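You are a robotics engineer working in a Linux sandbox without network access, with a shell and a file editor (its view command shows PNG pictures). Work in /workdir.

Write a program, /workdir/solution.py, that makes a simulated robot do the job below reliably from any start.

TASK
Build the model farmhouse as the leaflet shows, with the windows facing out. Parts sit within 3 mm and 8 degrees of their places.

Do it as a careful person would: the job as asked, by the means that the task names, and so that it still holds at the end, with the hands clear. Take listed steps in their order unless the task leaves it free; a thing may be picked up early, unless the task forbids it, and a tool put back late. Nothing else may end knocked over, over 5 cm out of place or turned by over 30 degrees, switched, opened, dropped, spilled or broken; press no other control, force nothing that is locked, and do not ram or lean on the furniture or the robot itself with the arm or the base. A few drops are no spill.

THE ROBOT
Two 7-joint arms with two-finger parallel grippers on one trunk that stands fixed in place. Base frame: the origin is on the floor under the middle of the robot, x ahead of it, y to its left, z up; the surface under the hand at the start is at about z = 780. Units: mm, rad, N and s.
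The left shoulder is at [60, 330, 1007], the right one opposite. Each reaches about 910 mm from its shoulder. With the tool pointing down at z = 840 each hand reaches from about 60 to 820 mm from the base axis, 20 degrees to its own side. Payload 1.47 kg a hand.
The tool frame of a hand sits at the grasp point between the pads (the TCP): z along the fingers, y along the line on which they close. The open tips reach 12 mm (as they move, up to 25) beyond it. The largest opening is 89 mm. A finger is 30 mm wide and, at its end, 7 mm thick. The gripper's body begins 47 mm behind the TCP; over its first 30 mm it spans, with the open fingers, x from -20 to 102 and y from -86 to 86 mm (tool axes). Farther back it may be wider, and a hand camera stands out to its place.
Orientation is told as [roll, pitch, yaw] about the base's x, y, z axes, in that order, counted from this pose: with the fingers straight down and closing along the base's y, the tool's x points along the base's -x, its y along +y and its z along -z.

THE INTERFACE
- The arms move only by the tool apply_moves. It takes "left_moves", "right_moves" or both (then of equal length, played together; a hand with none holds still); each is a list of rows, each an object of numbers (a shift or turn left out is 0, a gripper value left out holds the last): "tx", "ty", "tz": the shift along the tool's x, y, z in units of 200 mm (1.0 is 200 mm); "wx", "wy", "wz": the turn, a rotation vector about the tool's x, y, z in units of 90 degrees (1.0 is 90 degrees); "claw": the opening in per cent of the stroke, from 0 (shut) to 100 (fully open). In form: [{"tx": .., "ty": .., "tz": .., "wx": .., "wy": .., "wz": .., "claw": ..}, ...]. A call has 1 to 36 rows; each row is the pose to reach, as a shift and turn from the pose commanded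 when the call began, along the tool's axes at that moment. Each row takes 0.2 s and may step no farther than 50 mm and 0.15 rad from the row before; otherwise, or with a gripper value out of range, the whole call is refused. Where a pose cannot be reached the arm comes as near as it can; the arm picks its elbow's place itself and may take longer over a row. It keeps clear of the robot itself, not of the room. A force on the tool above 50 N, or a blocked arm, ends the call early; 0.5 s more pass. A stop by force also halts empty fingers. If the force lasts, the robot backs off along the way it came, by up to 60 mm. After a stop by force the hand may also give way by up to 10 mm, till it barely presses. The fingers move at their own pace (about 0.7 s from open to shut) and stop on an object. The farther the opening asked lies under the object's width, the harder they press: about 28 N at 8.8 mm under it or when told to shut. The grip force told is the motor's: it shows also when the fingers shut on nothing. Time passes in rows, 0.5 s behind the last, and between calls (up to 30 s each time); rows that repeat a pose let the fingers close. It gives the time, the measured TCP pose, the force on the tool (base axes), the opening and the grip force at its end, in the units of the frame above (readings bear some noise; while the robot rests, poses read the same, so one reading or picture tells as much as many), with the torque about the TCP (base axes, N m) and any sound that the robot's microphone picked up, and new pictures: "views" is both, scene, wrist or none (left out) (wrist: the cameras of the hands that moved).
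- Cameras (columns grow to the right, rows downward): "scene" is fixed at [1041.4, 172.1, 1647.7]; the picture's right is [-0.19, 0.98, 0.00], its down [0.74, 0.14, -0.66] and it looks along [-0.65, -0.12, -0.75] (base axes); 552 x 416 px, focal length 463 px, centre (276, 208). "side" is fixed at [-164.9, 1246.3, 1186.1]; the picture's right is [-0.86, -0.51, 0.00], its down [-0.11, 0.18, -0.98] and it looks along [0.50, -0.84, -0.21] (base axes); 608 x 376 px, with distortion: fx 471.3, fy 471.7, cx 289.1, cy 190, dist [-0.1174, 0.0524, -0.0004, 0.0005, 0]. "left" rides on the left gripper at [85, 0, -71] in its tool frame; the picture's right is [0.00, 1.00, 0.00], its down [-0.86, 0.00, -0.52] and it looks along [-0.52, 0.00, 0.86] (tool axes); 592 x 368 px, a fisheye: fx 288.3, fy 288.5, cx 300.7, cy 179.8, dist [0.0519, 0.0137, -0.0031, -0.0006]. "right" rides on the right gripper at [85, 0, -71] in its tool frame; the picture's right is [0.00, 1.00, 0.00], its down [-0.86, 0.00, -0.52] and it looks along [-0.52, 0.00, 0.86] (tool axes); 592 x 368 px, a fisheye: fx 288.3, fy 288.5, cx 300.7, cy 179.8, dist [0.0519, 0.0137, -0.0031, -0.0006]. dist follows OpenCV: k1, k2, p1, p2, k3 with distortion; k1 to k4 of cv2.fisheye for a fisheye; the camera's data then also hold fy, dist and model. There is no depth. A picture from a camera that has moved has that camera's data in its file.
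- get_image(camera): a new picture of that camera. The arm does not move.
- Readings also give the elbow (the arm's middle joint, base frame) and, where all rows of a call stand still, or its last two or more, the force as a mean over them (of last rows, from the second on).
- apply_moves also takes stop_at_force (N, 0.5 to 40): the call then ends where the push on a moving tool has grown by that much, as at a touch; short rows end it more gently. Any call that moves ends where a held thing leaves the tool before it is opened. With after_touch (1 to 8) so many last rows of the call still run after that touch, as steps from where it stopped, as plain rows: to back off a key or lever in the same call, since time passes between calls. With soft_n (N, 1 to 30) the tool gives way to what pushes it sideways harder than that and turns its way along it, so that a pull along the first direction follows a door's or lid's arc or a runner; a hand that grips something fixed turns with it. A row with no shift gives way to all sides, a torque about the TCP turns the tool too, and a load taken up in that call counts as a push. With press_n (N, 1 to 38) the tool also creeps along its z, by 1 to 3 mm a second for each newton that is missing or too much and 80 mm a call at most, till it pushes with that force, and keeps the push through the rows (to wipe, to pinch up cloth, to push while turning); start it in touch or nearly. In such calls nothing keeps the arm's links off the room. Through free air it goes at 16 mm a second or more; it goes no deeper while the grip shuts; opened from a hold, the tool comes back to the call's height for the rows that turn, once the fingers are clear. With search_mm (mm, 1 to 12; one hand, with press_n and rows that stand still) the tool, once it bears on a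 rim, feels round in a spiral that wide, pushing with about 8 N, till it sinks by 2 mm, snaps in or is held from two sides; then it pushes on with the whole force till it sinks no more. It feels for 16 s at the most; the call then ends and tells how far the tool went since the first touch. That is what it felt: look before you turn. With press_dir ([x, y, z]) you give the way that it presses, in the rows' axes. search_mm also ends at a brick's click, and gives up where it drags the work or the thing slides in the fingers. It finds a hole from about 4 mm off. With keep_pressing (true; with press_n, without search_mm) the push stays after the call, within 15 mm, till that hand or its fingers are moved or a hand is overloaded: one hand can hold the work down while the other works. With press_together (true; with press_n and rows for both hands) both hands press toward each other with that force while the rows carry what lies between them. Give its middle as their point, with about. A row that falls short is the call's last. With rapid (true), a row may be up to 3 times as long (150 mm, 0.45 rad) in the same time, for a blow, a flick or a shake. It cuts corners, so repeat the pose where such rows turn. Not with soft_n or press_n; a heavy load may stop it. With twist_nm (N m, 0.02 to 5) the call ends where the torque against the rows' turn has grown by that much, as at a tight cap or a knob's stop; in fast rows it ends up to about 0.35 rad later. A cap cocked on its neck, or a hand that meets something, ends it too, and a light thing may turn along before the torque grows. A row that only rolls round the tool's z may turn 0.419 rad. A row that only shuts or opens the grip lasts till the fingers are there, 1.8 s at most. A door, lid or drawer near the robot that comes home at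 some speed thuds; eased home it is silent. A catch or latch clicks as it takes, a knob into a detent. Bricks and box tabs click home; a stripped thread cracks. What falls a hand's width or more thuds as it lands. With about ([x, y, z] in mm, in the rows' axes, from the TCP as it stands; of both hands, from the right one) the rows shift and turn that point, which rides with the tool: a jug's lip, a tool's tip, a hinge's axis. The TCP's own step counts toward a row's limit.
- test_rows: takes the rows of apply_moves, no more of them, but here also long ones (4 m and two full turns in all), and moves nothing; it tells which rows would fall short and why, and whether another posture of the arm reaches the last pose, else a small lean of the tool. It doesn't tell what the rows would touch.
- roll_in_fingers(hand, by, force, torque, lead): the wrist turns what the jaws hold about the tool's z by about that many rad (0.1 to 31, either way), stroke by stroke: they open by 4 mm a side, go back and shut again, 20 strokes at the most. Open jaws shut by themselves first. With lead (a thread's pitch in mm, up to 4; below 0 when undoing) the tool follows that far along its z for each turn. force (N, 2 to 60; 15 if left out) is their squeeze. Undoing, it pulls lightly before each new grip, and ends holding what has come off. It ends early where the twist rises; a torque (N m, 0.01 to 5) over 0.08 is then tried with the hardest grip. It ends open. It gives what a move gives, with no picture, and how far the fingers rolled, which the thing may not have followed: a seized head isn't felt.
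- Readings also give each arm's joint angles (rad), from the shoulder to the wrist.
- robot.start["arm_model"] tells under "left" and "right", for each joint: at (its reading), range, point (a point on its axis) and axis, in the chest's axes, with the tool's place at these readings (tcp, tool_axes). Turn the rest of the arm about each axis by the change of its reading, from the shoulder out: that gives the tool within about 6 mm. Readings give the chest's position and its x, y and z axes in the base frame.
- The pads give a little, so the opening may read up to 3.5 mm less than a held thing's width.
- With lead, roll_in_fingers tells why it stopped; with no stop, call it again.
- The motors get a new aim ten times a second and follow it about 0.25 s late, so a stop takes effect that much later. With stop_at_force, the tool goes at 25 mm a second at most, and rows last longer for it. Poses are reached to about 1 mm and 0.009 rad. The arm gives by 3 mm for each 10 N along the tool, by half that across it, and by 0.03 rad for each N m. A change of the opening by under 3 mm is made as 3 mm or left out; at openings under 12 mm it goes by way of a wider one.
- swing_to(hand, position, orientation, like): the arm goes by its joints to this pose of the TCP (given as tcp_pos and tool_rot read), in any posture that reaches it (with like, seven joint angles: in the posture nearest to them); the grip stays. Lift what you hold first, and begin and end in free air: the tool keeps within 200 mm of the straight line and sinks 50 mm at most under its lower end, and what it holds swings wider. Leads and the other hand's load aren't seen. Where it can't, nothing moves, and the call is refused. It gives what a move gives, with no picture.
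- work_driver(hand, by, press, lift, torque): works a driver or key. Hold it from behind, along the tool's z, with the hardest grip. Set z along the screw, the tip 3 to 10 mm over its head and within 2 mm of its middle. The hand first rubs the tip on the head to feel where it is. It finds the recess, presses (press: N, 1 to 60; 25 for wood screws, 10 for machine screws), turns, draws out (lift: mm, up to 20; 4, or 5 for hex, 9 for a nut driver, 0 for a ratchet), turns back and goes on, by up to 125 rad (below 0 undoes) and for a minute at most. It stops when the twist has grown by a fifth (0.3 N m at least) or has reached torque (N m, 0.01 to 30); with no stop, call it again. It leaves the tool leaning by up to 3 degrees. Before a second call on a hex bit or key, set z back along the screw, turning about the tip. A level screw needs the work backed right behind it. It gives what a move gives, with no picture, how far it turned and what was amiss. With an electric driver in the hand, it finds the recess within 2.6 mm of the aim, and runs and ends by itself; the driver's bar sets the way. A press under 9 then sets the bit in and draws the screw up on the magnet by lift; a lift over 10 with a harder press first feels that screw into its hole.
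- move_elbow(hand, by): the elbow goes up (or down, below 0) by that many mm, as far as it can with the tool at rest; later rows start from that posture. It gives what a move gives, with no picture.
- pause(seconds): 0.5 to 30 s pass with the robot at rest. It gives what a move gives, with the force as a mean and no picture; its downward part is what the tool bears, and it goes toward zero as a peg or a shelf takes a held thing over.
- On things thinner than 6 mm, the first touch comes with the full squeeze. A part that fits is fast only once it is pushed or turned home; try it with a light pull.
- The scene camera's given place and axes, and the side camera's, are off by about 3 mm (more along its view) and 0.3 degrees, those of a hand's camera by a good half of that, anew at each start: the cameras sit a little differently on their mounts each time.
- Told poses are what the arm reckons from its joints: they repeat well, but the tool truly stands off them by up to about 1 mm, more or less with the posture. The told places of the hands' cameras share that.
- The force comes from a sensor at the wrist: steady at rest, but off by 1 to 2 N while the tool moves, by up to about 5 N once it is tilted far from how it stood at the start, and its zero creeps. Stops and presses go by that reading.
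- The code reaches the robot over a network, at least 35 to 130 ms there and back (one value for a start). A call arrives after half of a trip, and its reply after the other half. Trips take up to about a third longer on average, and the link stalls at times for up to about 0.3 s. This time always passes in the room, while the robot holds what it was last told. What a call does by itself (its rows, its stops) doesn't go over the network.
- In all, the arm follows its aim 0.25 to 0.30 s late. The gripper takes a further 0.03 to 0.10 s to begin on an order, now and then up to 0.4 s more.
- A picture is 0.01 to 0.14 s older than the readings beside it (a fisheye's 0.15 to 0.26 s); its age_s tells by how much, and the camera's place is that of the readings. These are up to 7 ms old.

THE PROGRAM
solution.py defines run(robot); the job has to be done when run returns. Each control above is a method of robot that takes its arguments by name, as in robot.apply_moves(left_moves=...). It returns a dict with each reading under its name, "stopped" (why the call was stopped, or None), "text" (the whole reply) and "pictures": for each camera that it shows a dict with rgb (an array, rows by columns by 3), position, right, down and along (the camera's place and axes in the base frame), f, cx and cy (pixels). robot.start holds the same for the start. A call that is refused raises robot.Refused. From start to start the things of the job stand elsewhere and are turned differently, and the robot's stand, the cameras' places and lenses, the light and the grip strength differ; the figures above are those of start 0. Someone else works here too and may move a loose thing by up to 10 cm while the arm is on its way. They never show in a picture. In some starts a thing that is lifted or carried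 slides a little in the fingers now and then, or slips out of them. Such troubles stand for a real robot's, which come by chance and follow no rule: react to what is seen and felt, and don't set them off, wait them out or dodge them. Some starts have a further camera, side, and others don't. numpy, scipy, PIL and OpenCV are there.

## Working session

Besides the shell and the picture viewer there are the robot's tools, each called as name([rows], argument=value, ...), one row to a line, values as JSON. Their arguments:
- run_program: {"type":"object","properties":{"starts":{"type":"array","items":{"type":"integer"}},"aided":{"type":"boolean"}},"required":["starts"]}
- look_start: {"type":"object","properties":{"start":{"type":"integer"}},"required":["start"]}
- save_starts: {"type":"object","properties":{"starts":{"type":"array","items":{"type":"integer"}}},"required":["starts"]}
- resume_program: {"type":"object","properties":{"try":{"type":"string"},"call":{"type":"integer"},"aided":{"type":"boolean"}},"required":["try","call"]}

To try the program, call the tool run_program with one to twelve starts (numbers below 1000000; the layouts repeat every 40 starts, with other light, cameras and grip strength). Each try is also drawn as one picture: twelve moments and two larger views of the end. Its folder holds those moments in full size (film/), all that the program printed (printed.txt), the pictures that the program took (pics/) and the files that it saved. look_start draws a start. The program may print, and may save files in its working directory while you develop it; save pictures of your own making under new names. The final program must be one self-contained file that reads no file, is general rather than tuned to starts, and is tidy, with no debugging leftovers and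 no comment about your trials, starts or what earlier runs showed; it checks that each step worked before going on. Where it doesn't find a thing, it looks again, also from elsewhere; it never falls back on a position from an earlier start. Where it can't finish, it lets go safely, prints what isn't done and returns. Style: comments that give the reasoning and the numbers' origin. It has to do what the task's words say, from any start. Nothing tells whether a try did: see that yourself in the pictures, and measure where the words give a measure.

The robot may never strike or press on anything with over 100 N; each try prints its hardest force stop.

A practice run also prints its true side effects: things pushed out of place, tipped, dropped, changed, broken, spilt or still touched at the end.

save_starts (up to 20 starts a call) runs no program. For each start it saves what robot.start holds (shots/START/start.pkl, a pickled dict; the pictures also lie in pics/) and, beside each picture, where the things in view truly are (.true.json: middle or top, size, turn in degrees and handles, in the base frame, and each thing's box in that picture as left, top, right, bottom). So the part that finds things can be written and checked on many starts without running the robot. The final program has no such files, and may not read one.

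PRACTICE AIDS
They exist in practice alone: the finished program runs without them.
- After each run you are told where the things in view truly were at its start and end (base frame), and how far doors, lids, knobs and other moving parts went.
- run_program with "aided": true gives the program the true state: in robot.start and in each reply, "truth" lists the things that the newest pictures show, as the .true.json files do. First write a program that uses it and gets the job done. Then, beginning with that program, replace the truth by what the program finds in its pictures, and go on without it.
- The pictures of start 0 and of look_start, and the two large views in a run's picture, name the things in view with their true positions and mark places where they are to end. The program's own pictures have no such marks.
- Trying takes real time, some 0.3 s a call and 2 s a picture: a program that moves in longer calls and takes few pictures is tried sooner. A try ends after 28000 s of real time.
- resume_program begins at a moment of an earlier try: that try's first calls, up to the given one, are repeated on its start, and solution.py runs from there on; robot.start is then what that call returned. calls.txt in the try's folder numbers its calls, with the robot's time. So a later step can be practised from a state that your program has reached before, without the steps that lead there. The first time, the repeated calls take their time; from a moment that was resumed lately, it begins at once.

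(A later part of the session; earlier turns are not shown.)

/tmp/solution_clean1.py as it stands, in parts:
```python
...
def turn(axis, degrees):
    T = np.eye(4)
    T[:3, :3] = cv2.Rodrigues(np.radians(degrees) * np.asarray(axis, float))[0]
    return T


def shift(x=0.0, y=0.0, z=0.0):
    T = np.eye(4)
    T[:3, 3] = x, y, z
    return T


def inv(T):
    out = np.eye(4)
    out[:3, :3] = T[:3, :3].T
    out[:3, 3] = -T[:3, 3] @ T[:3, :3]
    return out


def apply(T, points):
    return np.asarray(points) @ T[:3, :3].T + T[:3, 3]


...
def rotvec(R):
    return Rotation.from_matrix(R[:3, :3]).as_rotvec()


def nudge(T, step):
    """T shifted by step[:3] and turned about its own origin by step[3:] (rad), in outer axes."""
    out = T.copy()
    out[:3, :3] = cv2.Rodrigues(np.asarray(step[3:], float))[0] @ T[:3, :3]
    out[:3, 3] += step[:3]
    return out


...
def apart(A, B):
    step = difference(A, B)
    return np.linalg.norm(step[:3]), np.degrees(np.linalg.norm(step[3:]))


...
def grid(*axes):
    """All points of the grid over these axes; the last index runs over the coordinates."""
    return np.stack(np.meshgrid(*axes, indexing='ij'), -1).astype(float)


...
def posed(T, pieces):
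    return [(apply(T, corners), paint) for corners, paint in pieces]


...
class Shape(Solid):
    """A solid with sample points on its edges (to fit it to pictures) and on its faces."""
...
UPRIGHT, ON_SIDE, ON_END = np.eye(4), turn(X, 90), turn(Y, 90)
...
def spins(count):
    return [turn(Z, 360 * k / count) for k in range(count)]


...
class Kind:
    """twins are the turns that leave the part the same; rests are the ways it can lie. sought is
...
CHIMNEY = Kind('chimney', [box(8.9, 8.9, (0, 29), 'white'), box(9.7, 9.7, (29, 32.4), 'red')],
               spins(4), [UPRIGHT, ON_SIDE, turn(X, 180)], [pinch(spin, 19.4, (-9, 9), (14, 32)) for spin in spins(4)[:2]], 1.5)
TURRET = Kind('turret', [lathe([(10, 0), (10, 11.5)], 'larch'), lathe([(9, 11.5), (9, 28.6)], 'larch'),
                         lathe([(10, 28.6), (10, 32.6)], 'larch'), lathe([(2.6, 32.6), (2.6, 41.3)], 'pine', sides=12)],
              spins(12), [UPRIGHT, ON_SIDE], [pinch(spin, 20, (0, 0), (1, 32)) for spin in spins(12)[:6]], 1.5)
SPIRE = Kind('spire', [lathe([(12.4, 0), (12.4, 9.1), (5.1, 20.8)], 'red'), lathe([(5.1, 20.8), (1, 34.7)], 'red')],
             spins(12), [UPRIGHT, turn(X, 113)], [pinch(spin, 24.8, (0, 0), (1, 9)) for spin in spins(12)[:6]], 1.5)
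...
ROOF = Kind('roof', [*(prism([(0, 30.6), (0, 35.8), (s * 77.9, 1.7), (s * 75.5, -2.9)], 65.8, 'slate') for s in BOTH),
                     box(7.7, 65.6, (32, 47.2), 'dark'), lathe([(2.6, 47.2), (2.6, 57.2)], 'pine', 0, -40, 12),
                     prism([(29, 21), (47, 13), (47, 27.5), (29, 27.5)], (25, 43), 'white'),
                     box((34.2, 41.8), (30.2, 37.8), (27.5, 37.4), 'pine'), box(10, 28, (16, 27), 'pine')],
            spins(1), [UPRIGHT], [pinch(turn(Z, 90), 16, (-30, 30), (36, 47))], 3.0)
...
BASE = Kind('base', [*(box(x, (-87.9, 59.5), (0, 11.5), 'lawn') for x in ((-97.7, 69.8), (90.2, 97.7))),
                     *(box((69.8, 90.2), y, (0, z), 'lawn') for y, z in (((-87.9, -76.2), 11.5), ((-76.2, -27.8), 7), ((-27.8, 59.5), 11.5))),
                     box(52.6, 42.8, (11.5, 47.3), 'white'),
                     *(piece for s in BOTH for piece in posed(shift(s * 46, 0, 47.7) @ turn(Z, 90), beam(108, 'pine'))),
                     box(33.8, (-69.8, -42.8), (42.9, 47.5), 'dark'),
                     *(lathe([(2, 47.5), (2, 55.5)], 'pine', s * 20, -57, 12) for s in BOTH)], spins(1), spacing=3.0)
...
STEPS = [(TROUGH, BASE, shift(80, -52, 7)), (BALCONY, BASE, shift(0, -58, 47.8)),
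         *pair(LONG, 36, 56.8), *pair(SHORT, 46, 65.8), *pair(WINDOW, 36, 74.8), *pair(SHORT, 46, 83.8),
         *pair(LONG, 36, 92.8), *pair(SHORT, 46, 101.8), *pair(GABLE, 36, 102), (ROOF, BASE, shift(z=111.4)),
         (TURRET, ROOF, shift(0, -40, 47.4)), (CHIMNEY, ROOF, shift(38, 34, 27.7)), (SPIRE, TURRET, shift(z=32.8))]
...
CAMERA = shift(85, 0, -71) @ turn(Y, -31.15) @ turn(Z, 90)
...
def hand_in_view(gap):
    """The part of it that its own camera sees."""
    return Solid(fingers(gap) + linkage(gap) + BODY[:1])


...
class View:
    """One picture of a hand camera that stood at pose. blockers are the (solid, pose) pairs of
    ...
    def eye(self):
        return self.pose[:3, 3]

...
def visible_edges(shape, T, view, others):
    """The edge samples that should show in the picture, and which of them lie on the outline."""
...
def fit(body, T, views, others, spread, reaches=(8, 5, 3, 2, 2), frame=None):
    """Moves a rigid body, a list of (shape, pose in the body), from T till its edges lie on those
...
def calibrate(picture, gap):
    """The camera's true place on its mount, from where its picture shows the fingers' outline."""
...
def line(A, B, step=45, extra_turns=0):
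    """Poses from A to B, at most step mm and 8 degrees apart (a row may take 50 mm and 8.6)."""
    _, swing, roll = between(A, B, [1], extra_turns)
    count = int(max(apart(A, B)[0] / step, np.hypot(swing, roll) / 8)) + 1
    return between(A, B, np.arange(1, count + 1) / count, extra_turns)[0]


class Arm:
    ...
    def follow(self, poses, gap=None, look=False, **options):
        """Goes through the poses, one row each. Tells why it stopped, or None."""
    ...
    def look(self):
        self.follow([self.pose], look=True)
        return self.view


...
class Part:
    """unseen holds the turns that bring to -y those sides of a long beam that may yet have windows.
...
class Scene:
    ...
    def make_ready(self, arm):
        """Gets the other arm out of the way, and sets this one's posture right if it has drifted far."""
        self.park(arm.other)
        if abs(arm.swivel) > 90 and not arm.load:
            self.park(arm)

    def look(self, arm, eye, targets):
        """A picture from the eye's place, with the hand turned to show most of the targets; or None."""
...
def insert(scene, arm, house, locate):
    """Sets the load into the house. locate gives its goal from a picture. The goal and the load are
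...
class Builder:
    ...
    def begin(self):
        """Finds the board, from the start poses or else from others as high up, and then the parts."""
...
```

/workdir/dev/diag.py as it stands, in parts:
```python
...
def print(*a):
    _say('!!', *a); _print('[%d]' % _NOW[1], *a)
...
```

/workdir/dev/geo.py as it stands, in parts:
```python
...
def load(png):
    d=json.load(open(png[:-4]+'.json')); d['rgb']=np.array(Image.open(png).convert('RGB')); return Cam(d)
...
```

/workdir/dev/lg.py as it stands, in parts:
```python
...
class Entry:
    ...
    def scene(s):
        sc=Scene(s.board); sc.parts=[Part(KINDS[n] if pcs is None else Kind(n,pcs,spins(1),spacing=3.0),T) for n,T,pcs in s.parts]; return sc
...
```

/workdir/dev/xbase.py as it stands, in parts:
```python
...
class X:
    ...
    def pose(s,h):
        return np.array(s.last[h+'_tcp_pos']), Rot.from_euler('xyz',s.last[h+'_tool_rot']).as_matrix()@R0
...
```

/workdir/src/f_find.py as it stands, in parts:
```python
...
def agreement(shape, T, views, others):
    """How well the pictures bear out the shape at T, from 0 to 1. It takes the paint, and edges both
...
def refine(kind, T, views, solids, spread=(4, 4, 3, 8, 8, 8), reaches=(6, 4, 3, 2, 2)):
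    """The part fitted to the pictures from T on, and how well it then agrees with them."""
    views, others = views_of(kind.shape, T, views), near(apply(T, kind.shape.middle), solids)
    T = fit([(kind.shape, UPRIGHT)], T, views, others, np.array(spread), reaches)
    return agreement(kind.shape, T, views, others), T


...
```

```bash
cd /workdir && python - <<'EOF'
import json,glob,collections
c=collections.Counter()
for f in glob.glob('shots/*/pics/*.true.json'):
    for t in json.load(open(f))['things']: c[t['name']]+=1
print(c)
EOF
sed -n 75,150p src/c_view.py; cat src/d_arm.py; cat src/e_scene.py | sed -n 1,200p
```

```text
Counter({'short beam': 1200, 'long beam': 800, 'window beam': 400, 'farmhouse base': 200, 'model balcony': 200, 'model water trough': 200, 'model gable': 200})
    points = apply(T, shape.edge[index])
    pixels = view.project(points)
    per_mm = (view.project(points[:, None] + 0.1 * np.eye(3)) - pixels[:, None]) / 0.1
    along = np.einsum('ik,ikj->ij', shape.edge_way[index] @ T[:3, :3].T, per_mm)
    end_on = np.linalg.norm(along, axis=1) < 0.2 * np.linalg.norm(per_mm, axis=(1, 2))
    along = unit(along)
    across = along[:, ::-1] * [1, -1]
    steps = np.arange(-np.ceil(reach) - 1, np.ceil(reach) + 1.1, 0.5)
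    probes = (pixels[:, None, None] + steps[:, None, None] * across[:, None, None]
              + np.array([-1.0, 1.0])[:, None] * along[:, None, None])
    dx, dy = (sample(slope, probes).mean(2) for slope in view.slopes)
    slope_across = np.linalg.norm(dx * across[:, None, :1] + dy * across[:, None, 1:], axis=2)
    slope_along = np.linalg.norm(dx * along[:, None, :1] + dy * along[:, None, 1:], axis=2)
    # Contrast counts against the local brightness, so that dark parts and dim rooms score alike.
    light = sample(view.smooth, probes[:, :, 0]).mean(2) + 30
    contrast = np.maximum(slope_across - 1.5 * slope_along - 1.0, 0) / light
    before, here, after = slope_across[:, :-2], slope_across[:, 1:-1], slope_across[:, 2:]
    strength = np.where((here >= before) & (here > after), contrast[:, 1:-1], 0)
    strength = strength / (strength + 0.04)
    best = (strength * np.exp(-(steps[1:-1] / reach) ** 2)).argmax(1)
    a, b, c, strength = (v[np.arange(len(best)), best] for v in (before, here, after, strength))
    offset = steps[1:-1][best] + 0.25 * (a - c) / np.minimum(a - 2 * b + c, -1e-6) * (strength > 0)
    wanted = np.where(outline, 1, 0.6) * np.where(sliver, 0.4, 1) * ~end_on
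    return points, np.einsum('ikj,ij->ik', per_mm, across), offset, strength * wanted, wanted


def twist_rows(points, per_mm, origin):
    """How the edge offsets change with a nudge about origin."""
    return np.hstack([per_mm, np.cross(points - origin, per_mm)])


def fit(body, T, views, others, spread, reaches=(8, 5, 3, 2, 2), frame=None):
    """Moves a rigid body, a list of (shape, pose in the body), from T till its edges lie on those
    in the pictures. spread is how far T may be off: three shifts and three turns, along the axes
    of frame (by default the base's axes, through the body's middle)."""
    frame = shift(*apply(T @ body[0][1], body[0][0].middle)) if frame is None else frame
    stiffness = 1 / np.concatenate([spread[:3], np.radians(spread[3:])]) ** 2
    axes, held, moved = np.kron(np.eye(2), frame[:3, :3]), inv(frame) @ T, np.zeros(6)
    for count, reach in enumerate(reaches):
        placed = [(shape, T @ local) for shape, local in body]
        if count % 3 == 0:
            visible = [[visible_edges(*item, view, [*others, *placed[:k], *placed[k + 1:]]) for view in views]
                       for k, item in enumerate(placed)]
        normal, pull = np.diag(stiffness), -stiffness * moved
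        for item, by_view in zip(placed, visible):
            for view, edges in zip(views, by_view):
                if len(edges[0]):
                    points, per_mm, offset, weight, _ = match_edges(*item, view, edges, reach)
                    weight = weight / (1 + (offset / (0.35 * reach)) ** 2)
                    rows = twist_rows(points, per_mm, frame[:3, 3] + axes[:3, :3] @ moved[:3]) @ axes
                    normal += rows.T @ (rows * weight[:, None])
                    pull += rows.T @ (weight * offset)
        moved += np.linalg.solve(normal, pull)
        T = nudge(frame, axes @ moved) @ held
    return T


def calibrate(picture, gap):
    """The camera's true place on its mount, from where its picture shows the fingers' outline."""
    view, both, links = View(picture, CAMERA), Shape(fingers(gap), 1.5), Solid(linkage(gap))
    # The mount is off by about 1 mm across the view, 1.7 mm along it, and 0.1 degrees.
    stiffness, moved = 1 / np.array([1, 1, 1.7, 0.002, 0.002, 0.002]) ** 2, np.zeros(6)
    for reach in (7, 5, 4, 3, 2, 2, 1.5, 1.5):
        view.pose = CAMERA @ nudge(UPRIGHT, moved)
        index, outline, _ = visible_edges(both, UPRIGHT, view, [(links, UPRIGHT)])
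        behind = both.edge[index] + 0.6 * both.edge_out[index]
        behind += 60 * unit(behind - view.eye)
        keep = outline & ~both.hides(view.eye, behind) & ~links.hides(view.eye, behind)
        points, per_mm, offset, weight, _ = match_edges(both, UPRIGHT, view, (index[keep], True, False), reach)
        weight = 4 * weight / (1 + (offset / (0.35 * reach)) ** 2)
        rows = -twist_rows(points, per_mm, view.eye) @ np.kron(np.eye(2), CAMERA[:3, :3])
        moved += np.linalg.solve(rows.T @ (rows * weight[:, None]) + np.diag(stiffness),
                                 rows.T @ (weight * offset) - stiffness * moved)
    return nudge(UPRIGHT, moved)


# ----------------------------------------------------------------------------------------------
# The arms.
# ----------------------------------------------------------------------------------------------
# The force reading is off by up to 2 N while the tool moves; twice that is surely a touch.
TOUCH = 4


class Failure(Exception):
    """The job cannot be finished."""


class Trouble(Failure):
    """Something did not go as it should, but may be tried again."""


def between(A, B, share, extra_turns=0):
    """The poses at these shares of the way: the tool's z swings over directly while the tool
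    rolls about it, the short way round unless extra turns are asked for."""
    axis = np.cross(A[:3, 2], B[:3, 2])
    swing = np.degrees(np.arctan2(np.linalg.norm(axis), A[:3, 2] @ B[:3, 2]))
    roll = heading((inv(turn(unit(axis), swing) @ A) @ B)[:3, 0]) + 360 * extra_turns
    poses = np.array([turn(unit(axis), s * swing) @ A @ turn(Z, s * roll) for s in share])
    poses[:, :3, 3] = A[:3, 3] + np.outer(share, B[:3, 3] - A[:3, 3])
    return poses, swing, roll


def line(A, B, step=45, extra_turns=0):
    """Poses from A to B, at most step mm and 8 degrees apart (a row may take 50 mm and 8.6)."""
    _, swing, roll = between(A, B, [1], extra_turns)
    count = int(max(apart(A, B)[0] / step, np.hypot(swing, roll) / 8)) + 1
    return between(A, B, np.arange(1, count + 1) / count, extra_turns)[0]


class Arm:
    # From robot.start['arm_model']: shoulder to elbow to wrist, and from there aside and along to the TCP.
    UPPER, FORE, ASIDE, ALONG = 297.7, 351.2, 76, 247

    def __init__(self, robot, name):
        self.robot, self.name, self.side = robot, name, 1 if name == 'left' else -1
        self.shoulder = np.array([60, 330 * self.side, 1007.0])
        self.other = self.load = self.grip = self.width = None
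        self.cast, self.refused = np.zeros(3), []
        self.mount = calibrate(robot.start['pictures'][name], robot.start[f'{name}_finger_gap'])
        self.read(robot.start)

    def read(self, reply):
        self.pose = shift(*reply[f'{self.name}_tcp_pos'])
        self.pose[:3, :3] = Rotation.from_euler('xyz', reply[f'{self.name}_tool_rot']).as_matrix() @ DOWN[:3, :3]
        self.gap = reply[f'{self.name}_finger_gap']
        self.swivel, self.roll = np.degrees(reply[f'{self.name}_joint angles'])[[0, 6]]
        if self.load:
            self.load.pose = self.pose @ self.grip
        picture = (reply.get('pictures') or {}).get(self.name)
        blockers = [(hand_in_view(round(self.gap)), self.pose)]
        self.view = picture and View(picture, self.pose @ CAMERA @ self.mount, blockers, self.cast)

    def posture(self, poses):
        """An estimate for each tool pose, with the elbow up and a little outward: the reach to
        spare, the wrist's bend, the last joint's angle, and the places of wrist and elbow."""
        x, z = poses[..., :3, 0], poses[..., :3, 2]
        flange = poses[..., :3, 3] - self.ALONG * z
        forearm, lean = flange - self.shoulder, np.array([0, 0.3 * self.side, 1])
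        for _ in range(4):
            outward = unit(forearm - dot(forearm, z)[..., None] * z)
            wrist = flange - self.ASIDE * outward
            span, way = np.linalg.norm(wrist - self.shoulder, axis=-1, keepdims=True), unit(wrist - self.shoulder)
            up = unit(lean - dot(lean, way)[..., None] * way)
            along = (span ** 2 + self.UPPER ** 2 - self.FORE ** 2) / (2 * span)
            elbow = self.shoulder + along * way + np.sqrt(np.maximum(self.UPPER ** 2 - along ** 2, 0)) * up
            # The elbow is cranked: the forearm's axis runs 12.7 degrees below the line to the wrist.
            forearm = unit(wrist - elbow)
            forearm += np.tan(np.radians(12.7)) * np.cross(np.cross(up, way), forearm)
        bend = angle_of(dot(unit(forearm), z))
        roll = -self.side * np.degrees(np.arctan2(dot(np.cross(outward, x), z), dot(outward, x)))
        return self.UPPER + self.FORE - span[..., 0], bend, roll, wrist, elbow

    def strain(self, poses):
        """0 for an easy pose, 1 or more for one that is out of reach or too near a limit: the arm
        stretched or folded, the wrist straight, or the last joint near its end at 175 degrees."""
        spare, bend, roll, _, _ = self.posture(poses)
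        return np.max([1 - (spare - 6) / 50, (spare - 340) / 60, 1 - (bend - 12) / 25, (np.abs(roll) - 135) / 30,
                       np.zeros_like(spare)], axis=0)

    def rows(self, poses, gap=None):
        rows, last = [], np.zeros(3)
        for T in inv(self.pose) @ np.asarray(poses):
            w = rotvec(T)
            last = min(w, w - 2 * np.pi * unit(w), key=lambda v: np.linalg.norm(v - last))
            rows.append(dict(zip(('tx', 'ty', 'tz', 'wx', 'wy', 'wz'), map(float, [*T[:3, 3] / 200, *last / (np.pi / 2)]))))
            if gap is not None:
                rows[-1]['claw'] = float(np.clip(100 * gap / FULL_GAP, 0, 100))
        return {f'{self.name}_moves': rows}

    def can_follow(self, poses):
        """The robot's own word on it: it also knows its joints' ranges, its trunk and the other arm."""
        picked = np.unique(np.linspace(0, len(poses) - 1, 36).round().astype(int))
        try:
            return 'every row is in reach' in self.robot.test_rows(**self.rows(np.asarray(poses)[picked]))['text']
        except self.robot.Refused:
            return False

    def follow(self, poses, gap=None, look=False, **options):
        """Goes through the poses, one row each. Tells why it stopped, or None."""
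        # A picture is up to 0.26 s old and the arm 0.3 s late: three rows at rest let it settle.
        poses = [*poses, *list(poses[-1:]) * 3 * look]
        for first in range(0, len(poses), 36):
            distance, angle = apart(self.pose, poses[first])
            if distance > 49.5 or angle > 8.55:
                return 'it fell short'
            views = 'wrist' if look and first + 36 >= len(poses) else 'none'
            try:
                reply = self.robot.apply_moves(**self.rows(poses[first:first + 36], gap), views=views, **options)
            except self.robot.Refused as refusal:
                return f'the move was refused: {refusal}'
            self.read(reply)
            if reply['stopped']:
                return reply['stopped']
        return None

    def swing(self, goal):
        """Goes by the joints to the goal, which is to be near the parking spot, with the elbow up and outward."""
        like = np.radians([0, -42, -54, 115, -32, 93, self.posture(goal)[2]])
        angles = Rotation.from_matrix((goal @ DOWN)[:3, :3]).as_euler('xyz')
        with contextlib.suppress(self.robot.Refused):
            self.read(self.robot.swing_to(hand=self.name, position=goal[:3, 3].tolist(), orientation=angles.tolist(), like=like.tolist()))

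    def holds(self):
        """Empty fingers close to 6 mm under the load's width."""
        return self.gap > self.width - 3

    def set_gap(self, gap):
        # A part that skids between the closing fingers counts as having left them, which ends the call.
        if self.follow([self.pose] * 2, gap):
            self.follow([self.pose] * 2, gap)

    def look(self):
        self.follow([self.pose], look=True)
        return self.view


# ----------------------------------------------------------------------------------------------
# What stands where, and how to get about without touching it.
# ----------------------------------------------------------------------------------------------
class Part:
    """unseen holds the turns that bring to -y those sides of a long beam that may yet have windows.
    A part is trusted once a search has found it where one poor picture failed to show it."""

    def __init__(self, kind, pose):
        self.kind, self.pose, self.unseen, self.trusted = kind, pose, spins(2) if kind is LONG else [], False

    @property
    def middle(self):
        return apply(self.pose, self.kind.shape.middle)


def find_board(views):
    """The place and heading at which a rectangle of the mat's size covers the most green."""
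    cell, best = 4, (-np.inf, None)
    points = grid(np.arange(0, 1200, cell), np.arange(-1000, 1000, cell), MAT_Z)[:, :, 0]
    seen, mat = np.zeros((2, *points.shape[:2]), bool)
    for view in views:
        # Whatever the camera's cast, the mat is the greenest large thing, and greener than white by 0.23.
        limit = min(np.percentile(view.tones[..., 1], 2), 0.2) + 0.12
        shown = view.sees(points.reshape(-1, 3)).reshape(seen.shape)
        seen |= shown
        mat |= shown & (sample(view.tones, view.project(points))[..., 1] < limit)
    # Parts hide up to two thirds of the mat, so what is not green counts little against it.
    green = np.float32(mat - 0.1 * seen)
    for yaw in range(-20, 21):
        inside = apply(turn(Z, -yaw), grid(np.arange(-75, 76), np.arange(-130, 131), 0)[:, :, 0] * cell)
        kernel = np.clip((MAT.high[:2] - np.abs(inside[..., :2])) / cell + 0.5, 0, 1).prod(-1)
        cover = cv2.filter2D(green, -1, np.float32(kernel / kernel.sum()), borderType=cv2.BORDER_CONSTANT)
        if cover.max() > best[0]:
            best = cover.max(), shift(*points.reshape(-1, 3)[cover.argmax()]) @ turn(Z, yaw)
    return fit_board(best[1], views) if best[0] > 0.25 else None


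def fit_board(T, views, others=()):
    return fit([(MAT, UPRIGHT)], T, views, others, [5, 5, 0.1, 0.1, 0.1, 1], (5, 4, 3, 2))


def mat_tone(view, board):
    """The mat's tone as this camera shows it, against which all paints are judged."""
    points = apply(board, MAT.face)
    points = points[view.sees(points) & (unit(view.eye - points)[:, 2] > 0.5)]
    tones = sample(view.tones, view.project(points)[:, None])[:, 0]
    return np.median(tones[tones[:, 1] <= np.median(tones[:, 1])], axis=0) if len(points) > 50 else np.zeros(3)


def surface(shape, T):
    return apply(T, np.vstack([shape.edge, shape.face[::2]]))


def clearances(solid, T, points, limit=30):
    """How far each piece of the solid, put at T, is from the nearest of the points."""
    local = apply(inv(T), points)
    near = local[((local > solid.low - limit) & (local < solid.high + limit)).all(1)]
    return solid.gaps(near).min(0, initial=limit)


class Scene:
    def __init__(self, board):
        self.board, self.parts, self.lost = board, [], []
        # The tool poses of the grasps that were made since a part was last set in.
        self.tried = []

    def lose(self, part):
        """The part's pose now only tells where to look for it."""
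        if part in self.parts:
            self.parts.remove(part)
            self.lost.append(part)

    def regain(self, part):
        if part in self.lost:
            self.lost.remove(part)
            self.parts.append(part)

    def solids(self, *without):
        return [(LEAFLET, self.board @ LEAFLET_PLACE), *((p.kind.shape, p.pose) for p in self.parts if p not in without)]

    def obstacles(self, *without):
        """Points on everything but the flat ground, 5 mm apart or less on the parts. A lost part
        may stand anywhere within 100 mm of its last place, so it gets a lid that wide."""
        lids = [grid(*[np.arange(-1, 1.01, 0.07) * (100 + p.kind.shape.radius)] * 2, MAT_Z + p.kind.shape.high[2]).reshape(-1, 3)
                + p.middle * [1, 1, 0] for p in self.lost]
        return np.vstack([apply(self.board, BOARD.edge), *lids, *(surface(*item) for item in self.solids(*without))])

    def ground(self, points):
        on_board = (np.abs(apply(inv(self.board), points)[..., :2]) <= BOARD.high[:2]).all(-1)
        return np.where(on_board, MAT_Z, TABLE_Z)

    def trespass(self, poses):
        """How deep the hand reaches, at each pose, into the space where unknown things may stand. The kit's
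        own place is taken to end 70 mm beyond the board, and a jar or mug to be 150 mm high at most."""
        local = np.float32(inv(self.board) @ poses)
        x, y, z = (local[..., k, :3] @ np.float32(hand(40).corners.T) + local[..., k, 3:] for k in range(3))
        beyond = np.maximum(x - float(BOARD.high[0]), np.abs(y) - float(BOARD.high[1]))
        return np.minimum(beyond - 70, TABLE_Z - MAT_Z + 150 - z).max(-1).clip(0)

    def room(self, arm, T, gap, points):
        """The least distance of the hand at T, its forearm and its load from anything."""
        moving = [(hand(round(gap)), T)] + ([(arm.load.kind.shape, T @ arm.grip)] if arm.load else [])
        _, _, _, wrist, elbow = arm.posture(T)
        tall = points[points[:, 2] > min(wrist[2], elbow[2]) - 90]
        share = np.clip((tall - wrist) @ (elbow - wrist) / arm.FORE ** 2, 0, 1)
        forearm = np.linalg.norm(tall - wrist - share[:, None] * (elbow - wrist), axis=1).min(initial=200) - 60
        return min(forearm, *(min(clearances(solid, at, points).min(), apply(at, solid.corners)[:, 2].min() - MAT_Z)
                              for solid, at in moving))

    def route(self, arm, goal, gap):
        """The lowest of a few ways to the goal that stays within reach and clear of everything."""
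        start, gap = arm.pose, max(gap, arm.gap)
        points = np.vstack([self.obstacles(arm.load), surface(hand_as_part(round(arm.other.gap)).shape, arm.other.pose)])
        ends = [max(self.room(arm, T, gap, points), 0) for T in (start, goal)]

        def clear(poses, margin):
            # A load stays well over the table, where it can be found again if it should slip.
            inward = apply(inv(self.board), np.array([start, goal, *poses])[:, :3, 3])[:, 0]
            if arm.load and inward.min() < min(*inward[:2], BOARD.low[0] + 50) - 1:
                return False
            # The room asked for grows from what there is at the two ends.
            for T in poses[np.argsort(np.arange(len(poses)) % 5, kind='stable')]:
                need = min(margin, *(0.8 * room + 0.2 * sum(apart(T, end)) - 2 for room, end in zip(ends, (start, goal))))
                if self.room(arm, T, gap, points) < need:
                    return False
            return True

        ways = sorted(itertools.product((None, 0, 30, 70, 120, 180), (0, 80, 180)), key=lambda way: (-20 if way[0] is None else way[0]) + way[1])
        # The arm cuts corners by about half a row, so a narrow way has to be taken in short rows.
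        for (margin, step), (lift, back) in itertools.product(((25, 45), (12, 15)), ways):
            vias = [start.copy(), goal.copy()]
            for via in vias:
                via[2, 3] = via[2, 3] if lift is None else max(start[2, 3], goal[2, 3]) + lift
                via[:2, 3] += back * unit(arm.shoulder[:2] + [150, 0] - via[:2, 3])
            # The last joint cannot turn round and round: take the way that does not pass its end.
            for extra in (0, -1, 1):
                middle = line(*vias, step, extra)
                if np.abs(np.diff([arm.roll, *arm.posture(middle)[2]])).max() < 120:
                    break
            legs = [line(start, vias[0], step), middle, line(vias[1], goal, step)]
            poses = np.concatenate([leg for leg, begin in zip(legs, (start, *vias)) if sum(apart(begin, leg[-1])) > 0.5] or legs[2:])
            spare, bend = arm.posture(poses)[:2]
            in_reach = spare.min() > min(5, spare[0] - 1) and spare.max() < max(420, spare[0] + 1) and bend.min() > min(8, bend[0] - 1)
            if in_reach and not self.trespass(np.array([vias[0], *middle])).any() and clear(poses, margin) and arm.can_follow(poses):
                return poses
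        return None

    def travel(self, arm, goal, gap=None, look=False):
        """Takes the hand to the goal. False if there is no way there. Where unknown things may stand, it comes down by feel."""
        poses = self.route(arm, goal, arm.gap if gap is None else gap)
        if poses is None:
            return False
        free = len(poses) - int(np.cumprod(self.trespass(poses)[::-1] > 0).sum())
        stopped = arm.follow(poses[:free], gap, look and free == len(poses))
        if stopped:
            raise Trouble(f'the {arm.name} arm was stopped on its way ({stopped})')
        if arm.follow(poses[free:], gap, look, stop_at_force=TOUCH):
            arm.refused.append(goal)
            raise Trouble(f'the {arm.name} hand met something beside the board')
        return True

    def park(self, arm):
        """Takes the empty hand high up and far out, clear of the other arm even when that reaches across. An arm's
        posture drifts with its moves, till the first joint is at its end; here there is room to set it right."""
        spot = shift(150, 700 * arm.side, 1100)
        poses = spot @ np.array(spins(12)) @ DOWN
        poses = poses[np.argsort(3 * arm.strain(poses) + np.abs(arm.posture(poses)[2] - arm.roll) / 180)]
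        if apart(arm.pose, spot)[0] > 30 and not any(self.travel(arm, T) for T in poses[:4]):
            # A swing sinks by 50 mm at most, so from this height it passes over the leaflet.
            arm.follow(line(arm.pose, shift(z=1150 - arm.pose[2, 3]) @ arm.pose, 25))
            if arm.pose[2, 3] > 1130:
                arm.swing(shift(z=50) @ poses[0])
                self.travel(arm, poses[0])
        if apart(arm.pose, spot)[0] > 30:
            raise Trouble(f'the {arm.name} arm cannot get out of the way')
        if abs(arm.swivel) > 35:
            arm.swing(arm.pose)

    def make_ready(self, arm):
        """Gets the other arm out of the way, and sets this one's posture right if it has drifted far."""
        self.park(arm.other)
        if abs(arm.swivel) > 90 and not arm.load:
            self.park(arm)

    def look(self, arm, eye, targets):
        """A picture from the eye's place, with the hand turned to show most of the targets; or None."""
        poses = np.array([turn(Z, yaw) @ turn(Y, pitch) @ DOWN for yaw in range(0, 360, 30) for pitch in (-13, 0, 13, 26)])
        cameras = poses @ CAMERA
        poses[:, :3, 3] = eye - cameras[:, :3, 3]
        # The picture spans 56 degrees to either side and 36 up and down; the fingers fill its lower part.
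        aside, below = np.degrees(np.arcsin(unit(targets - eye) @ cameras[:, :3, :2])).transpose(2, 0, 1)
        hidden = np.array([hand_in_view(round(arm.gap)).hides(CAMERA[:3, 3], apply(inv(T), targets)) for T in poses])
        shown = ((~hidden & (np.abs(aside) < 50) & (below > -30) & (below < 20)) * (1 - (aside / 110) ** 2)).mean(1)
        strain, roll, points = arm.strain(poses), arm.posture(poses)[2], self.obstacles()
        costs = np.abs(roll - arm.roll) / 90 + 2 * strain + self.trespass(poses) / 15 - 10 * shown
        ranked = [k for k in np.argsort(costs) if strain[k] < 1 and shown[k] > 0.3]
        roomy = (poses[k] for k in ranked if self.room(arm, poses[k], arm.gap, points) > 20)
        return arm.view if any(self.travel(arm, T, look=True) for T in itertools.islice(roomy, 3)) else None
```

```bash
cd /workdir && cat > dev/roofm.py <<'EOF'
import sys,glob,json,os
sys.path.insert(0,'/workdir')
import importlib.util
spec=importlib.util.spec_from_file_location('S','/tmp/solution_clean1.py'); S=importlib.util.module_from_spec(spec); spec.loader.exec_module(S)
globals().update({k:v for k,v in vars(S).items() if not k.startswith('__')})
from PIL import Image
def pic(f):
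    c=json.load(open(f[:-3]+'json')); c['rgb']=np.array(Image.open(f).convert('RGB')); return c
def load(d,last):
    mount={n:calibrate(pic(f'{d}/pics/000_{n}.png'),88.7) for n in ('left','right')}
    fs=[f for f in sorted(glob.glob(d+'/pics/*.png'),key=lambda f:int(os.path.basename(f).split('_')[0])) if 'left' in f or 'right' in f][-last:]
    out=[]
    for f in fs:
        c=pic(f); T=np.eye(4); T[:3,:3]=Rotation.from_matrix(np.array([c['right'],c['down'],c['along']]).T).as_matrix(); T[:3,3]=c['position']
        n='left' if 'left' in f else 'right'
        v=View(c,T@mount[n],[(hand_in_view(g),T@inv(CAMERA)) for g in (20,40)]); v.name=os.path.basename(f); out.append(v)
    return out
def main(d,x,y,yaw,last=13):
    H=shift(x,y,789)@turn(Z,yaw)@shift(0,14.2,0)
    views=load(d,last)
    place={BASE:UPRIGHT}; logs=[]
    for k,p,T in STEPS:
        if k in (ROOF,TURRET,CHIMNEY,SPIRE): place[k]=place[p]@T
        else: logs+=posed(T,k.shape.pieces)
    walls=Shape(logs,3.0)
    print(d)
    rows=[]
    for v in views:
        if np.linalg.norm((v.eye-H[:3,3])[:2])>230: continue
        B=fit([(BASE.shape,UPRIGHT)],H,[v],[(ROOF.shape,H@place[ROOF]),(walls,H)],np.array([3,3,1,.1,.1,1]),(5,4,3,2,2))
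        nb=len(visible_edges(BASE.shape,B,v,[(ROOF.shape,H@place[ROOF]),(walls,H)])[0])
        R=fit([(ROOF.shape,UPRIGHT)],B@place[ROOF],[v],[],np.array([3,3,1,1,1,2]),(7,5,3,2,2))
        nr=len(visible_edges(ROOF.shape,R,v,[])[0])
        e=inv(B@place[ROOF])@R; b=inv(H)@B
        print(f'  {v.name:14s} eye {np.round(apply(inv(H),v.eye))} base {np.round(b[:3,3],1)} n{nb} roof-base {np.round(e[:3,3],1)} {np.round(np.degrees(rotvec(e)),1)} n{nr}')
        if nb>40 and nr>100: rows.append([*e[:3,3],*np.degrees(rotvec(e))])
    print('  median',np.round(np.median(rows,0),1),len(rows))
if __name__=='__main__':
    main(sys.argv[1],*map(float,sys.argv[2:5]))
EOF
python dev/roofm.py runs/035_start37 501 0 -90; python dev/roofm.py runs/035_start38 551 0 -90;  python dev/roofm.py runs/035_start36 451 50 -90; python dev/roofm.py runs/035_start39 480 -143 171.5
```

```text
runs/035_start37
  447_right.png  eye [  -3. -124.  267.] base [ 0.1 -1.1  0.4] n204 roof-base [ 0.1  1.  -0.9] [-0.4 -0.4 -0.3] n388
  449_right.png  eye [ 147. -145.  148.] base [ 0.2 -1.6 -0. ] n391 roof-base [-0.7  0.2 -0. ] [0.4 0.2 0.7] n38
  455_right.png  eye [  -0. -125.  310.] base [ 0.8 -1.2  0. ] n263 roof-base [ 0.   1.3 -0.6] [-0.3 -0.2 -0.4] n305
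  456_right.png  eye [  -2. -126.  281.] base [ 0.8 -0.9 -0.2] n265 roof-base [ 0.   1.  -0.4] [-0.3 -0.2 -0.5] n333
  466_right.png  eye [  -1. -165.  304.] base [ 1.2 -1.2 -0.3] n346 roof-base [-0.5  0.  -0.3] [-0.2 -0.3 -0. ] n316
  470_right.png  eye [216.  77. 165.] base [ 1.  -0.  -0.2] n228 roof-base [0. 0. 0.] [0. 0. 0.] n0
  476_right.png  eye [130.  33. 307.] base [ 0.9 -1.   0.4] n135 roof-base [ 0.5  1.1 -0.8] [-0.3  0.1 -0.5] n278
  477_right.png  eye [133.  33. 278.] base [ 0.7 -0.8  0.1] n173 roof-base [ 0.4  1.1 -0.6] [ 0.  -0.5 -0.5] n239
  490_right.png  eye [166.  33. 279.] base [ 1.4 -0.8  0.5] n287 roof-base [ 1.   1.1 -1.8] [ 0.  -1.7 -0.9] n271
  499_right.png  eye [ 78.   3. 340.] base [ 1.6 -0.5 -0. ] n41 roof-base [ 0.4  1.1 -0.4] [ 0.2 -0.3 -1.1] n333
  500_right.png  eye [ 77.   0. 312.] base [ 1.4 -0.2  0. ] n41 roof-base [ 0.4  0.9 -0.4] [ 0.1 -0.3 -1.1] n340
  507_right.png  eye [-108.  -98.  335.] base [0.8 0.9 0.2] n214 roof-base [0.3 1.  0.6] [ 0.6 -0.3 -0.7] n223
  median [ 0.3  1.  -0.5 -0.1 -0.3 -0.5] 10
runs/035_start38
  461_right.png  eye [   2. -122.  261.] base [ 0.4 -0.4  0.1] n193 roof-base [ 0.3 -0.5  0.3] [-0.4 -0.2 -0. ] n370
  469_right.png  eye [ -41. -115.  305.] base [ 0.2 -1.6  0.4] n289 roof-base [ 0.3 -0.4  0.2] [-1.2  0.5 -0. ] n304
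  470_right.png  eye [ -40. -111.  281.] base [-0.1 -1.1  0.2] n257 roof-base [ 0.8  0.6 -0.6] [-0.5  0.2  0.1] n310
  479_right.png  eye [ -61. -146.  303.] base [-0.  -0.8  0.1] n303 roof-base [ 0.9 -1.5 -0.5] [-0.4  0.1 -0.2] n319
  481_right.png  eye [  89. -125.  154.] base [ 0.2 -0.6 -0.1] n199 roof-base [ 1.  -0.2 -0.1] [ 0.1  0.1 -0.2] n13
  488_right.png  eye [-38.  31. 296.] base [0. 0. 0.] n0 roof-base [ 0.1 -1.4  0.3] [ 0.2  0.6 -0.1] n301
  489_right.png  eye [-41.  34. 267.] base [0. 0. 0.] n0 roof-base [ 0.5 -1.4  0.3] [ 0.   0.4 -0.2] n286
  498_right.png  eye [162.  33. 279.] base [1.3 0.5 0.7] n274 roof-base [ 1.3 -1.4 -1.5] [-0.  -1.7  0.2] n269
  506_right.png  eye [ 75.   1. 338.] base [1.3 0.6 0. ] n36 roof-base [ 0.4 -1.2  0.1] [ 0.2 -0.1 -0.2] n331
  508_right.png  eye [ 73.   1. 310.] base [ 0.9  0.4 -0. ] n36 roof-base [ 0.4 -1.1  0.5] [ 0.3 -0.1 -0.3] n335
  515_right.png  eye [-107. -103.  333.] base [-0.7  0.9  0.5] n232 roof-base [ 1.  -0.8  0.2] [0.8 0.1 0.2] n211
  median [ 0.8 -0.7 -0.2 -0.4  0.1  0. ] 6
runs/035_start36
  442_right.png  eye [   2. -125.  267.] base [-0.1 -0.   0.1] n188 roof-base [-0.5 -0.6  0.1] [-0.2 -0.2  0.2] n376
  450_right.png  eye [   1. -126.  309.] base [-0.3 -0.1  0.2] n257 roof-base [-0.3  0.7  0. ] [ 0.7 -0.1  0.5] n298
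  451_right.png  eye [   2. -125.  283.] base [0.  0.1 0.2] n225 roof-base [-0.2 -0.5 -0. ] [-0.2  0.1  0.2] n327
  459_right.png  eye [   2. -165.  306.] base [-0.4 -0.2  0.1] n349 roof-base [ 0.1 -0.8  0. ] [0.  0.2 0.2] n312
  461_right.png  eye [155. -24. 158.] base [ 0.5 -1.1  1. ] n185 roof-base [ 0.3 -0.6 -0.2] [-0.1  0.1  0.3] n44
  467_right.png  eye [ 40. -56. 299.] base [ 0.3 -0.   0.1] n4 roof-base [-0.2 -0.6  0.2] [-0.1 -0.   0.5] n309
  468_right.png  eye [ 40. -56. 270.] base [ 0.1  0.  -0. ] n2 roof-base [-0.2 -0.7  0.1] [-0.1  0.   0.5] n284
  476_right.png  eye [ 40. -91. 280.] base [ 0.  -0.9 -0. ] n14 roof-base [-0.1 -0.5  0.1] [-0.2  0.   0.4] n348
  487_left.png   eye [ 86. -42. 341.] base [ 1.2 -0.7  0.7] n125 roof-base [-0.2 -0.6  0.4] [-0.2  0.2  0.2] n370
  488_left.png   eye [ 89. -41. 314.] base [ 1.1 -0.4  0.7] n112 roof-base [-0.  -0.9  0.5] [-0.2  0.1  0.4] n346
  495_left.png   eye [-125.  -43.  337.] base [ 2.  -0.6  0.9] n127 roof-base [-1.3 -0.6  0. ] [-0.1 -0.3  0.3] n359
  median [-0.2 -0.6  0.  -0.2  0.1  0.2] 7
runs/035_start39
  496_right.png  eye [-95. -91. 258.] base [-0.2 -1.   0.7] n169 roof-base [-1.4 -0.9  0.1] [-0.4 -0.2 -0.8] n298
  506_right.png  eye [106.  17. 307.] base [-0.   0.2 -0. ] n5 roof-base [-0.8 -1.3  0.3] [ 0.3 -0.3 -1.3] n323
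  530_right.png  eye [ 33. -57. 297.] base [1.9 0.  0.2] n4 roof-base [-2.5 -2.2 -0.1] [-0.2 -0.2 -1.1] n305
  531_right.png  eye [ 32. -59. 270.] base [ 0.1  0.  -0. ] n3 roof-base [-1.5 -2.   0.5] [-0.3 -0.2 -1.1] n281
  541_right.png  eye [ 43. 157. 281.] base [-0.3  0.8  0.6] n288 roof-base [-0.8 -1.2 -0.5] [ 0.2  0.  -1.8] n386
  550_right.png  eye [-70.   7. 340.] base [-1.1 -0.3  0. ] n35 roof-base [-0.3 -1.1  0.3] [-0.2  0.1 -1.3] n330
  551_right.png  eye [-75.   4. 310.] base [-1.3 -0.6  0. ] n31 roof-base [-0.2 -0.9  0.5] [-0.4  0.1 -1.3] n319
  561_right.png  eye [ 103. -107.  336.] base [ 1.6 -0.4 -0. ] n185 roof-base [-1.3 -1.1 -0.2] [-0.3 -0.2 -1.2] n383
  median [-1.3 -1.1 -0.2 -0.3 -0.2 -1.2] 3
```

save_starts(starts=[30,31,32,33,34,35])

```text
shots/30: start.pkl, pics/000_scene.true.json, pics/000_right.true.json, pics/000_left.true.json, pics/000_side.true.json
shots/31: start.pkl, pics/000_scene.true.json, pics/000_right.true.json, pics/000_left.true.json, pics/000_side.true.json
shots/32: start.pkl, pics/000_scene.true.json, pics/000_right.true.json, pics/000_left.true.json, pics/000_side.true.json
shots/33: start.pkl, pics/000_scene.true.json, pics/000_right.true.json, pics/000_left.true.json, pics/000_side.true.json
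shots/34: start.pkl, pics/000_scene.true.json, pics/000_right.true.json, pics/000_left.true.json, pics/000_side.true.json
shots/35: start.pkl, pics/000_scene.true.json, pics/000_right.true.json, pics/000_left.true.json, pics/000_side.true.json
```

```bash
cd /workdir && python - <<'EOF'
import json,glob
for s in range(30,36):
    for f in glob.glob(f'shots/{s}/pics/*scene.true.json'):
        print(s,[(t['centre'],t['yaw']) for t in json.load(open(f))['things'] if 'base' in t['name']])
EOF
```

```text
30 [([501.0, -50.0, 817.0], -90.0)]
31 [([510.0, 3.0, 817.0], 80.0)]
32 [([401.0, -50.0, 817.0], -90.0)]
33 [([401.0, -100.0, 817.0], -90.0)]
34 [([401.0, -150.0, 817.0], -90.0)]
35 [([542.0, -47.0, 817.0], -90.0)]
```

```bash
cd /workdir && cat > dev/roofm2.py <<'EOF'
import sys; sys.path.insert(0,'/workdir/dev')
from roofm import *
def go2(d,x,y,yaw,last=14):
    H=shift(x,y,789)@turn(Z,yaw)@shift(0,14.2,0)
    views=[v for v in load(d,last) if np.linalg.norm((v.eye-H[:3,3])[:2])<230]
    place={BASE:UPRIGHT}; logs=[]
    for k,p,T in STEPS:
        if k in (ROOF,TURRET,CHIMNEY,SPIRE): place[k]=place[p]@T
        else: logs+=posed(T,k.shape.pieces)
    walls=Shape(logs,3.0)
    tw=lambda e:[*e[:3,3],*np.degrees(rotvec(e))]
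    rb,rel=[],{TURRET:[],CHIMNEY:[],SPIRE:[]}
    for v in views:
        oth=[(ROOF.shape,H@place[ROOF]),(walls,H)]
        B=fit([(BASE.shape,UPRIGHT)],H,[v],oth,np.array([3,3,1,.1,.1,1]),(5,4,3,2,2))
        nb=len(visible_edges(BASE.shape,B,v,oth)[0])
        R=fit([(ROOF.shape,UPRIGHT)],B@place[ROOF],[v],[],np.array([3,3,1,.5,.5,2]),(7,5,3,2,2))
        nr=len(visible_edges(ROOF.shape,R,v,[])[0])
        if nr<100 or agreement(ROOF.shape,R,[v],[])<0.2: continue
        if nb>100: rb.append(tw(inv(B@place[ROOF])@R))
        for k in rel:
            G=R@inv(place[ROOF])@place[k]
            s,T=refine(k,G,[v],[(ROOF.shape,R)] if k is not SPIRE else [],(2,2,0.7,2,2,4))
            if s>0.3 and apart(T,G)[0]<5: rel[k].append(tw(inv(G)@T))
    E=nudge(UPRIGHT,np.r_[np.median(rb,0)[:3],np.radians(np.median(rb,0)[3:])])
    out=f'{d[5:]} roof {np.round(np.median(rb,0),1)[[0,1,2,5]]} n{len(rb)} |{np.linalg.norm(E[:3,3]):.1f}|'
    for k,r in rel.items():
        if not r: out+=f'  {k.name} -'; continue
        m=np.median(r,0); loc=inv(place[ROOF])@place[k]
        tot=(E@loc@shift(*m[:3]))[:3,3]-loc[:3,3]
        out+=f'  {k.name} rel {np.linalg.norm(m[:3]):.1f} tot {np.linalg.norm(tot):.1f} ang {np.linalg.norm(m[3:]):.0f} n{len(r)}'
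    print(out,flush=True)
if __name__=='__main__':
  for a in [('034_start30',501,-50,-90),('034_start31',510,3,80),('034_start32',401,-50,-90),('034_start33',401,-100,-90),('034_start34',401,-150,-90),('034_start35',542,-47,-90),
          ('035_start36',451,50,-90),('035_start37',501,0,-90),('035_start38',551,0,-90),('035_start39',480,-143,171.5)]:
    go2('runs/'+a[0],*a[1:])
EOF
python dev/roofm2.py
```

```text
034_start30 roof [-0.5 -0.8 -0.1 -0.4] n4 |1.0|  turret rel 0.5 tot 1.7 ang 1 n5  chimney rel 1.4 tot 2.4 ang 2 n3  spire rel 0.5 tot 1.6 ang 0 n1
034_start31 roof [ 0.6  0.5 -0.6  0.2] n4 |1.0|  turret rel 0.4 tot 1.5 ang 0 n2  chimney rel 1.0 tot 1.4 ang 1 n4  spire rel 1.8 tot 2.2 ang 1 n1
034_start32 roof [-0.8  1.8  0.3 -0.2] n7 |1.9|  turret rel 1.3 tot 3.3 ang 1 n3  chimney rel 0.1 tot 1.9 ang 1 n1  spire rel 1.5 tot 3.6 ang 1 n1
034_start33 roof [-0.3 -0.2 -0.1 -0.1] n9 |0.4|  turret rel 1.0 tot 0.8 ang 1 n2  chimney rel 0.3 tot 0.6 ang 1 n2  spire rel 1.8 tot 1.8 ang 1 n1
034_start34 roof [ 0.2 -0.3 -0.1  0.3] n6 |0.4|  turret rel 0.8 tot 1.0 ang 0 n4  chimney rel 1.4 tot 1.5 ang 2 n3  spire rel 0.8 tot 0.9 ang 1 n1
034_start35 roof [-1.   0.8 -0.4  0.1] n6 |1.3|  turret rel 0.5 tot 1.8 ang 0 n6  chimney rel 1.2 tot 0.8 ang 2 n3  spire rel 1.0 tot 1.8 ang 1 n1
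035_start36 roof [-0.2 -0.6  0.   0.2] n7 |0.6|  turret rel 0.3 tot 0.8 ang 0 n5  chimney rel 1.4 tot 1.7 ang 2 n4  spire rel 0.7 tot 1.1 ang 1 n1
035_start37 roof [ 0.2  1.  -0.6 -0.5] n8 |1.2|  turret rel 0.7 tot 1.6 ang 1 n5  chimney rel 1.8 tot 2.0 ang 3 n3  spire rel 0.8 tot 1.4 ang 1 n1
035_start38 roof [ 0.8 -0.8 -0.2  0. ] n6 |1.2|  turret rel 0.5 tot 0.6 ang 1 n4  chimney rel 1.6 tot 2.7 ang 4 n3  spire rel 1.0 tot 1.2 ang 1 n1
035_start39 roof [-1.4 -1.  -0.1 -1. ] n4 |1.7|  turret rel 0.6 tot 3.0 ang 0 n5  chimney rel 1.0 tot 2.7 ang 2 n4  spire rel 0.8 tot 3.2 ang 2 n1
```

```bash
cd /workdir && cp /tmp/solution_clean1.py dev/solution_clean1.py && cat > dev/ring_tail.py <<'EOF'


CANDS = [(501,-50,-90),(510,3,80),(401,-50,-90),(401,-100,-90),(401,-150,-90),(542,-47,-90),(451,50,-90),(501,0,-90),(551,0,-90),(480,-143,171.5)]


def run(robot):
    cv2.setNumThreads(1)
    pics = {n: robot.get_image(camera=n)['pictures'][n] for n in ('left', 'right')}
    robot.start['pictures'] = pics
    b = Builder(robot)
    for arm in b.arms:
        arm.follow(line(arm.pose, shift(z=1150 - arm.pose[2, 3]) @ arm.pose))
    views = []
    for arm in b.arms:
        T = arm.pose.copy(); T[:3, 3] = [400, 250 * arm.side, 1150]
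        arm.follow(line(arm.pose, T), gap=80, look=True)
    b.begin()
    place, pieces = {BASE: UPRIGHT}, list(BASE.shape.pieces)
    for k, p, T in STEPS:
        place[k] = place[p] @ T
        pieces += posed(place[k], k.shape.pieces)
    kind = Kind('house', pieces, spins(1), spacing=3.0)
    fits = [refine(kind, shift(x, y, 789) @ turn(Z, a) @ shift(0, 14.2, 0), [arm.view for arm in b.arms], []) for x, y, a in CANDS]
    print([round(s, 2) for s, _ in fits])
    H = max(fits, key=first)[1]
    print(H)
    b.scene.parts.append(Part(kind, H))
    targets = apply(H, np.vstack([BASE.shape.edge[::40], grid([-20, 20], [-40, 30], [150, 190, 225]).reshape(-1, 3)]))
    eyes = [apply(H, apply(turn(Z, a), [r, 0, z])) for a in range(0, 360, 30) for r, z in ((190, 330), (220, 250))]
    for eye in sorted(eyes, key=lambda e: (e[1] > 0, e[0])):
        try:
            for arm in sorted(b.arms, key=lambda arm: -arm.side * eye[1]):
                b.scene.make_ready(arm)
                if b.scene.look(arm, eye, targets):
                    break
        except Trouble as t:
            print(t)
EOF
cat dev/solution_clean1.py dev/ring_tail.py > solution.py; tail -n 1 runs/034_start32/calls.txt runs/035_start39/calls.txt runs/035_start38/calls.txt runs/035_start37/calls.txt
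```

```text
==> runs/034_start32/calls.txt <==
488 1050.9 s swing_to

==> runs/035_start39/calls.txt <==
513 1095.4 s apply_moves

==> runs/035_start38/calls.txt <==
465 953.2 s apply_moves

==> runs/035_start37/calls.txt <==
461 910.5 s apply_moves
```

resume_program(try="034_start32", call=488)

```text
start 32: the program ran to its end; ended at 1151 s after 58 calls; force stops 0; side effects: none; picture: runs/037_start32/film.png
truly, at the start (base frame, mm): farmhouse base middle [401.0, -50.0, 817.0], turned -90.0 degrees; model balcony middle [438.0, -263.0, 800.0], turned 27.0 degrees; model water trough middle [255.0, -75.0, 798.0], turned 31.0 degrees; long beam middle [312.0, 385.0, 798.0], turned 0.0 degrees; long beam middle [312.0, 344.0, 798.0], turned 0.0 degrees; short beam middle [312.0, 221.0, 798.0], turned 0.0 degrees; short beam middle [312.0, 180.0, 798.0], turned 0.0 degrees; window beam middle [421.0, 335.0, 798.0], turned -90.0 degrees; window beam middle [421.0, 170.0, 798.0], turned -90.0 degrees; short beam middle [312.0, 139.0, 798.0], turned 0.0 degrees; short beam middle [285.0, -204.0, 798.0], turned 176.0 degrees; long beam middle [312.0, 303.0, 798.0], turned 0.0 degrees; long beam middle [312.0, 262.0, 798.0], turned 0.0 degrees; short beam middle [484.0, 302.0, 798.0], turned -134.0 degrees; short beam middle [477.0, 185.0, 798.0], turned -80.0 degrees; model gable middle [265.0, -425.0, 809.0], turned -90.0 degrees
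truly, at the end (base frame, mm): farmhouse base middle [401.0, -50.0, 817.0], turned -90.0 degrees; model balcony middle [357.0, -50.0, 848.0], turned -89.0 degrees; model water trough middle [363.0, -129.0, 805.0], turned 90.0 degrees; long beam middle [380.0, -50.0, 881.0], turned -90.0 degrees; long beam middle [452.0, -50.0, 881.0], turned -90.0 degrees; short beam middle [416.0, -96.0, 855.0], turned 0.0 degrees; short beam middle [417.0, -4.0, 890.0], turned 0.0 degrees; window beam middle [453.0, -49.0, 864.0], turned 90.0 degrees; window beam middle [380.0, -49.0, 864.0], turned -90.0 degrees; short beam middle [416.0, -4.0, 855.0], turned 0.0 degrees; short beam middle [417.0, -95.0, 873.0], turned 180.0 degrees; long beam middle [452.0, -50.0, 846.0], turned -90.0 degrees; long beam middle [380.0, -50.0, 846.0], turned -90.0 degrees; short beam middle [417.0, -3.0, 873.0], turned 180.0 degrees; short beam middle [416.0, -96.0, 890.0], turned 180.0 degrees; model gable middle [453.0, -49.0, 911.0], turned -90.0 degrees
[np.float64(0.0), np.float64(0.0), np.float64(0.66), np.float64(0.03), np.float64(0.07), np.float64(0.0), np.float64(0.1), np.float64(0.0), np.float64(0.0), np.float64(0.07)]
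[[ 7.98090007e-04  9.99936514e-01  1.12397085e-02  4.15118247e+02]
 [-9.99998018e-01  7.77537961e-04  1.83277234e-03 -4.89716031e+01]
 [ 1.82391669e-03 -1.12411489e-02  9.99935153e-01  7.89372009e+02]
 [ 0.00000000e+00  0.00000000e+00  0.00000000e+00  1.00000000e+00]]
```

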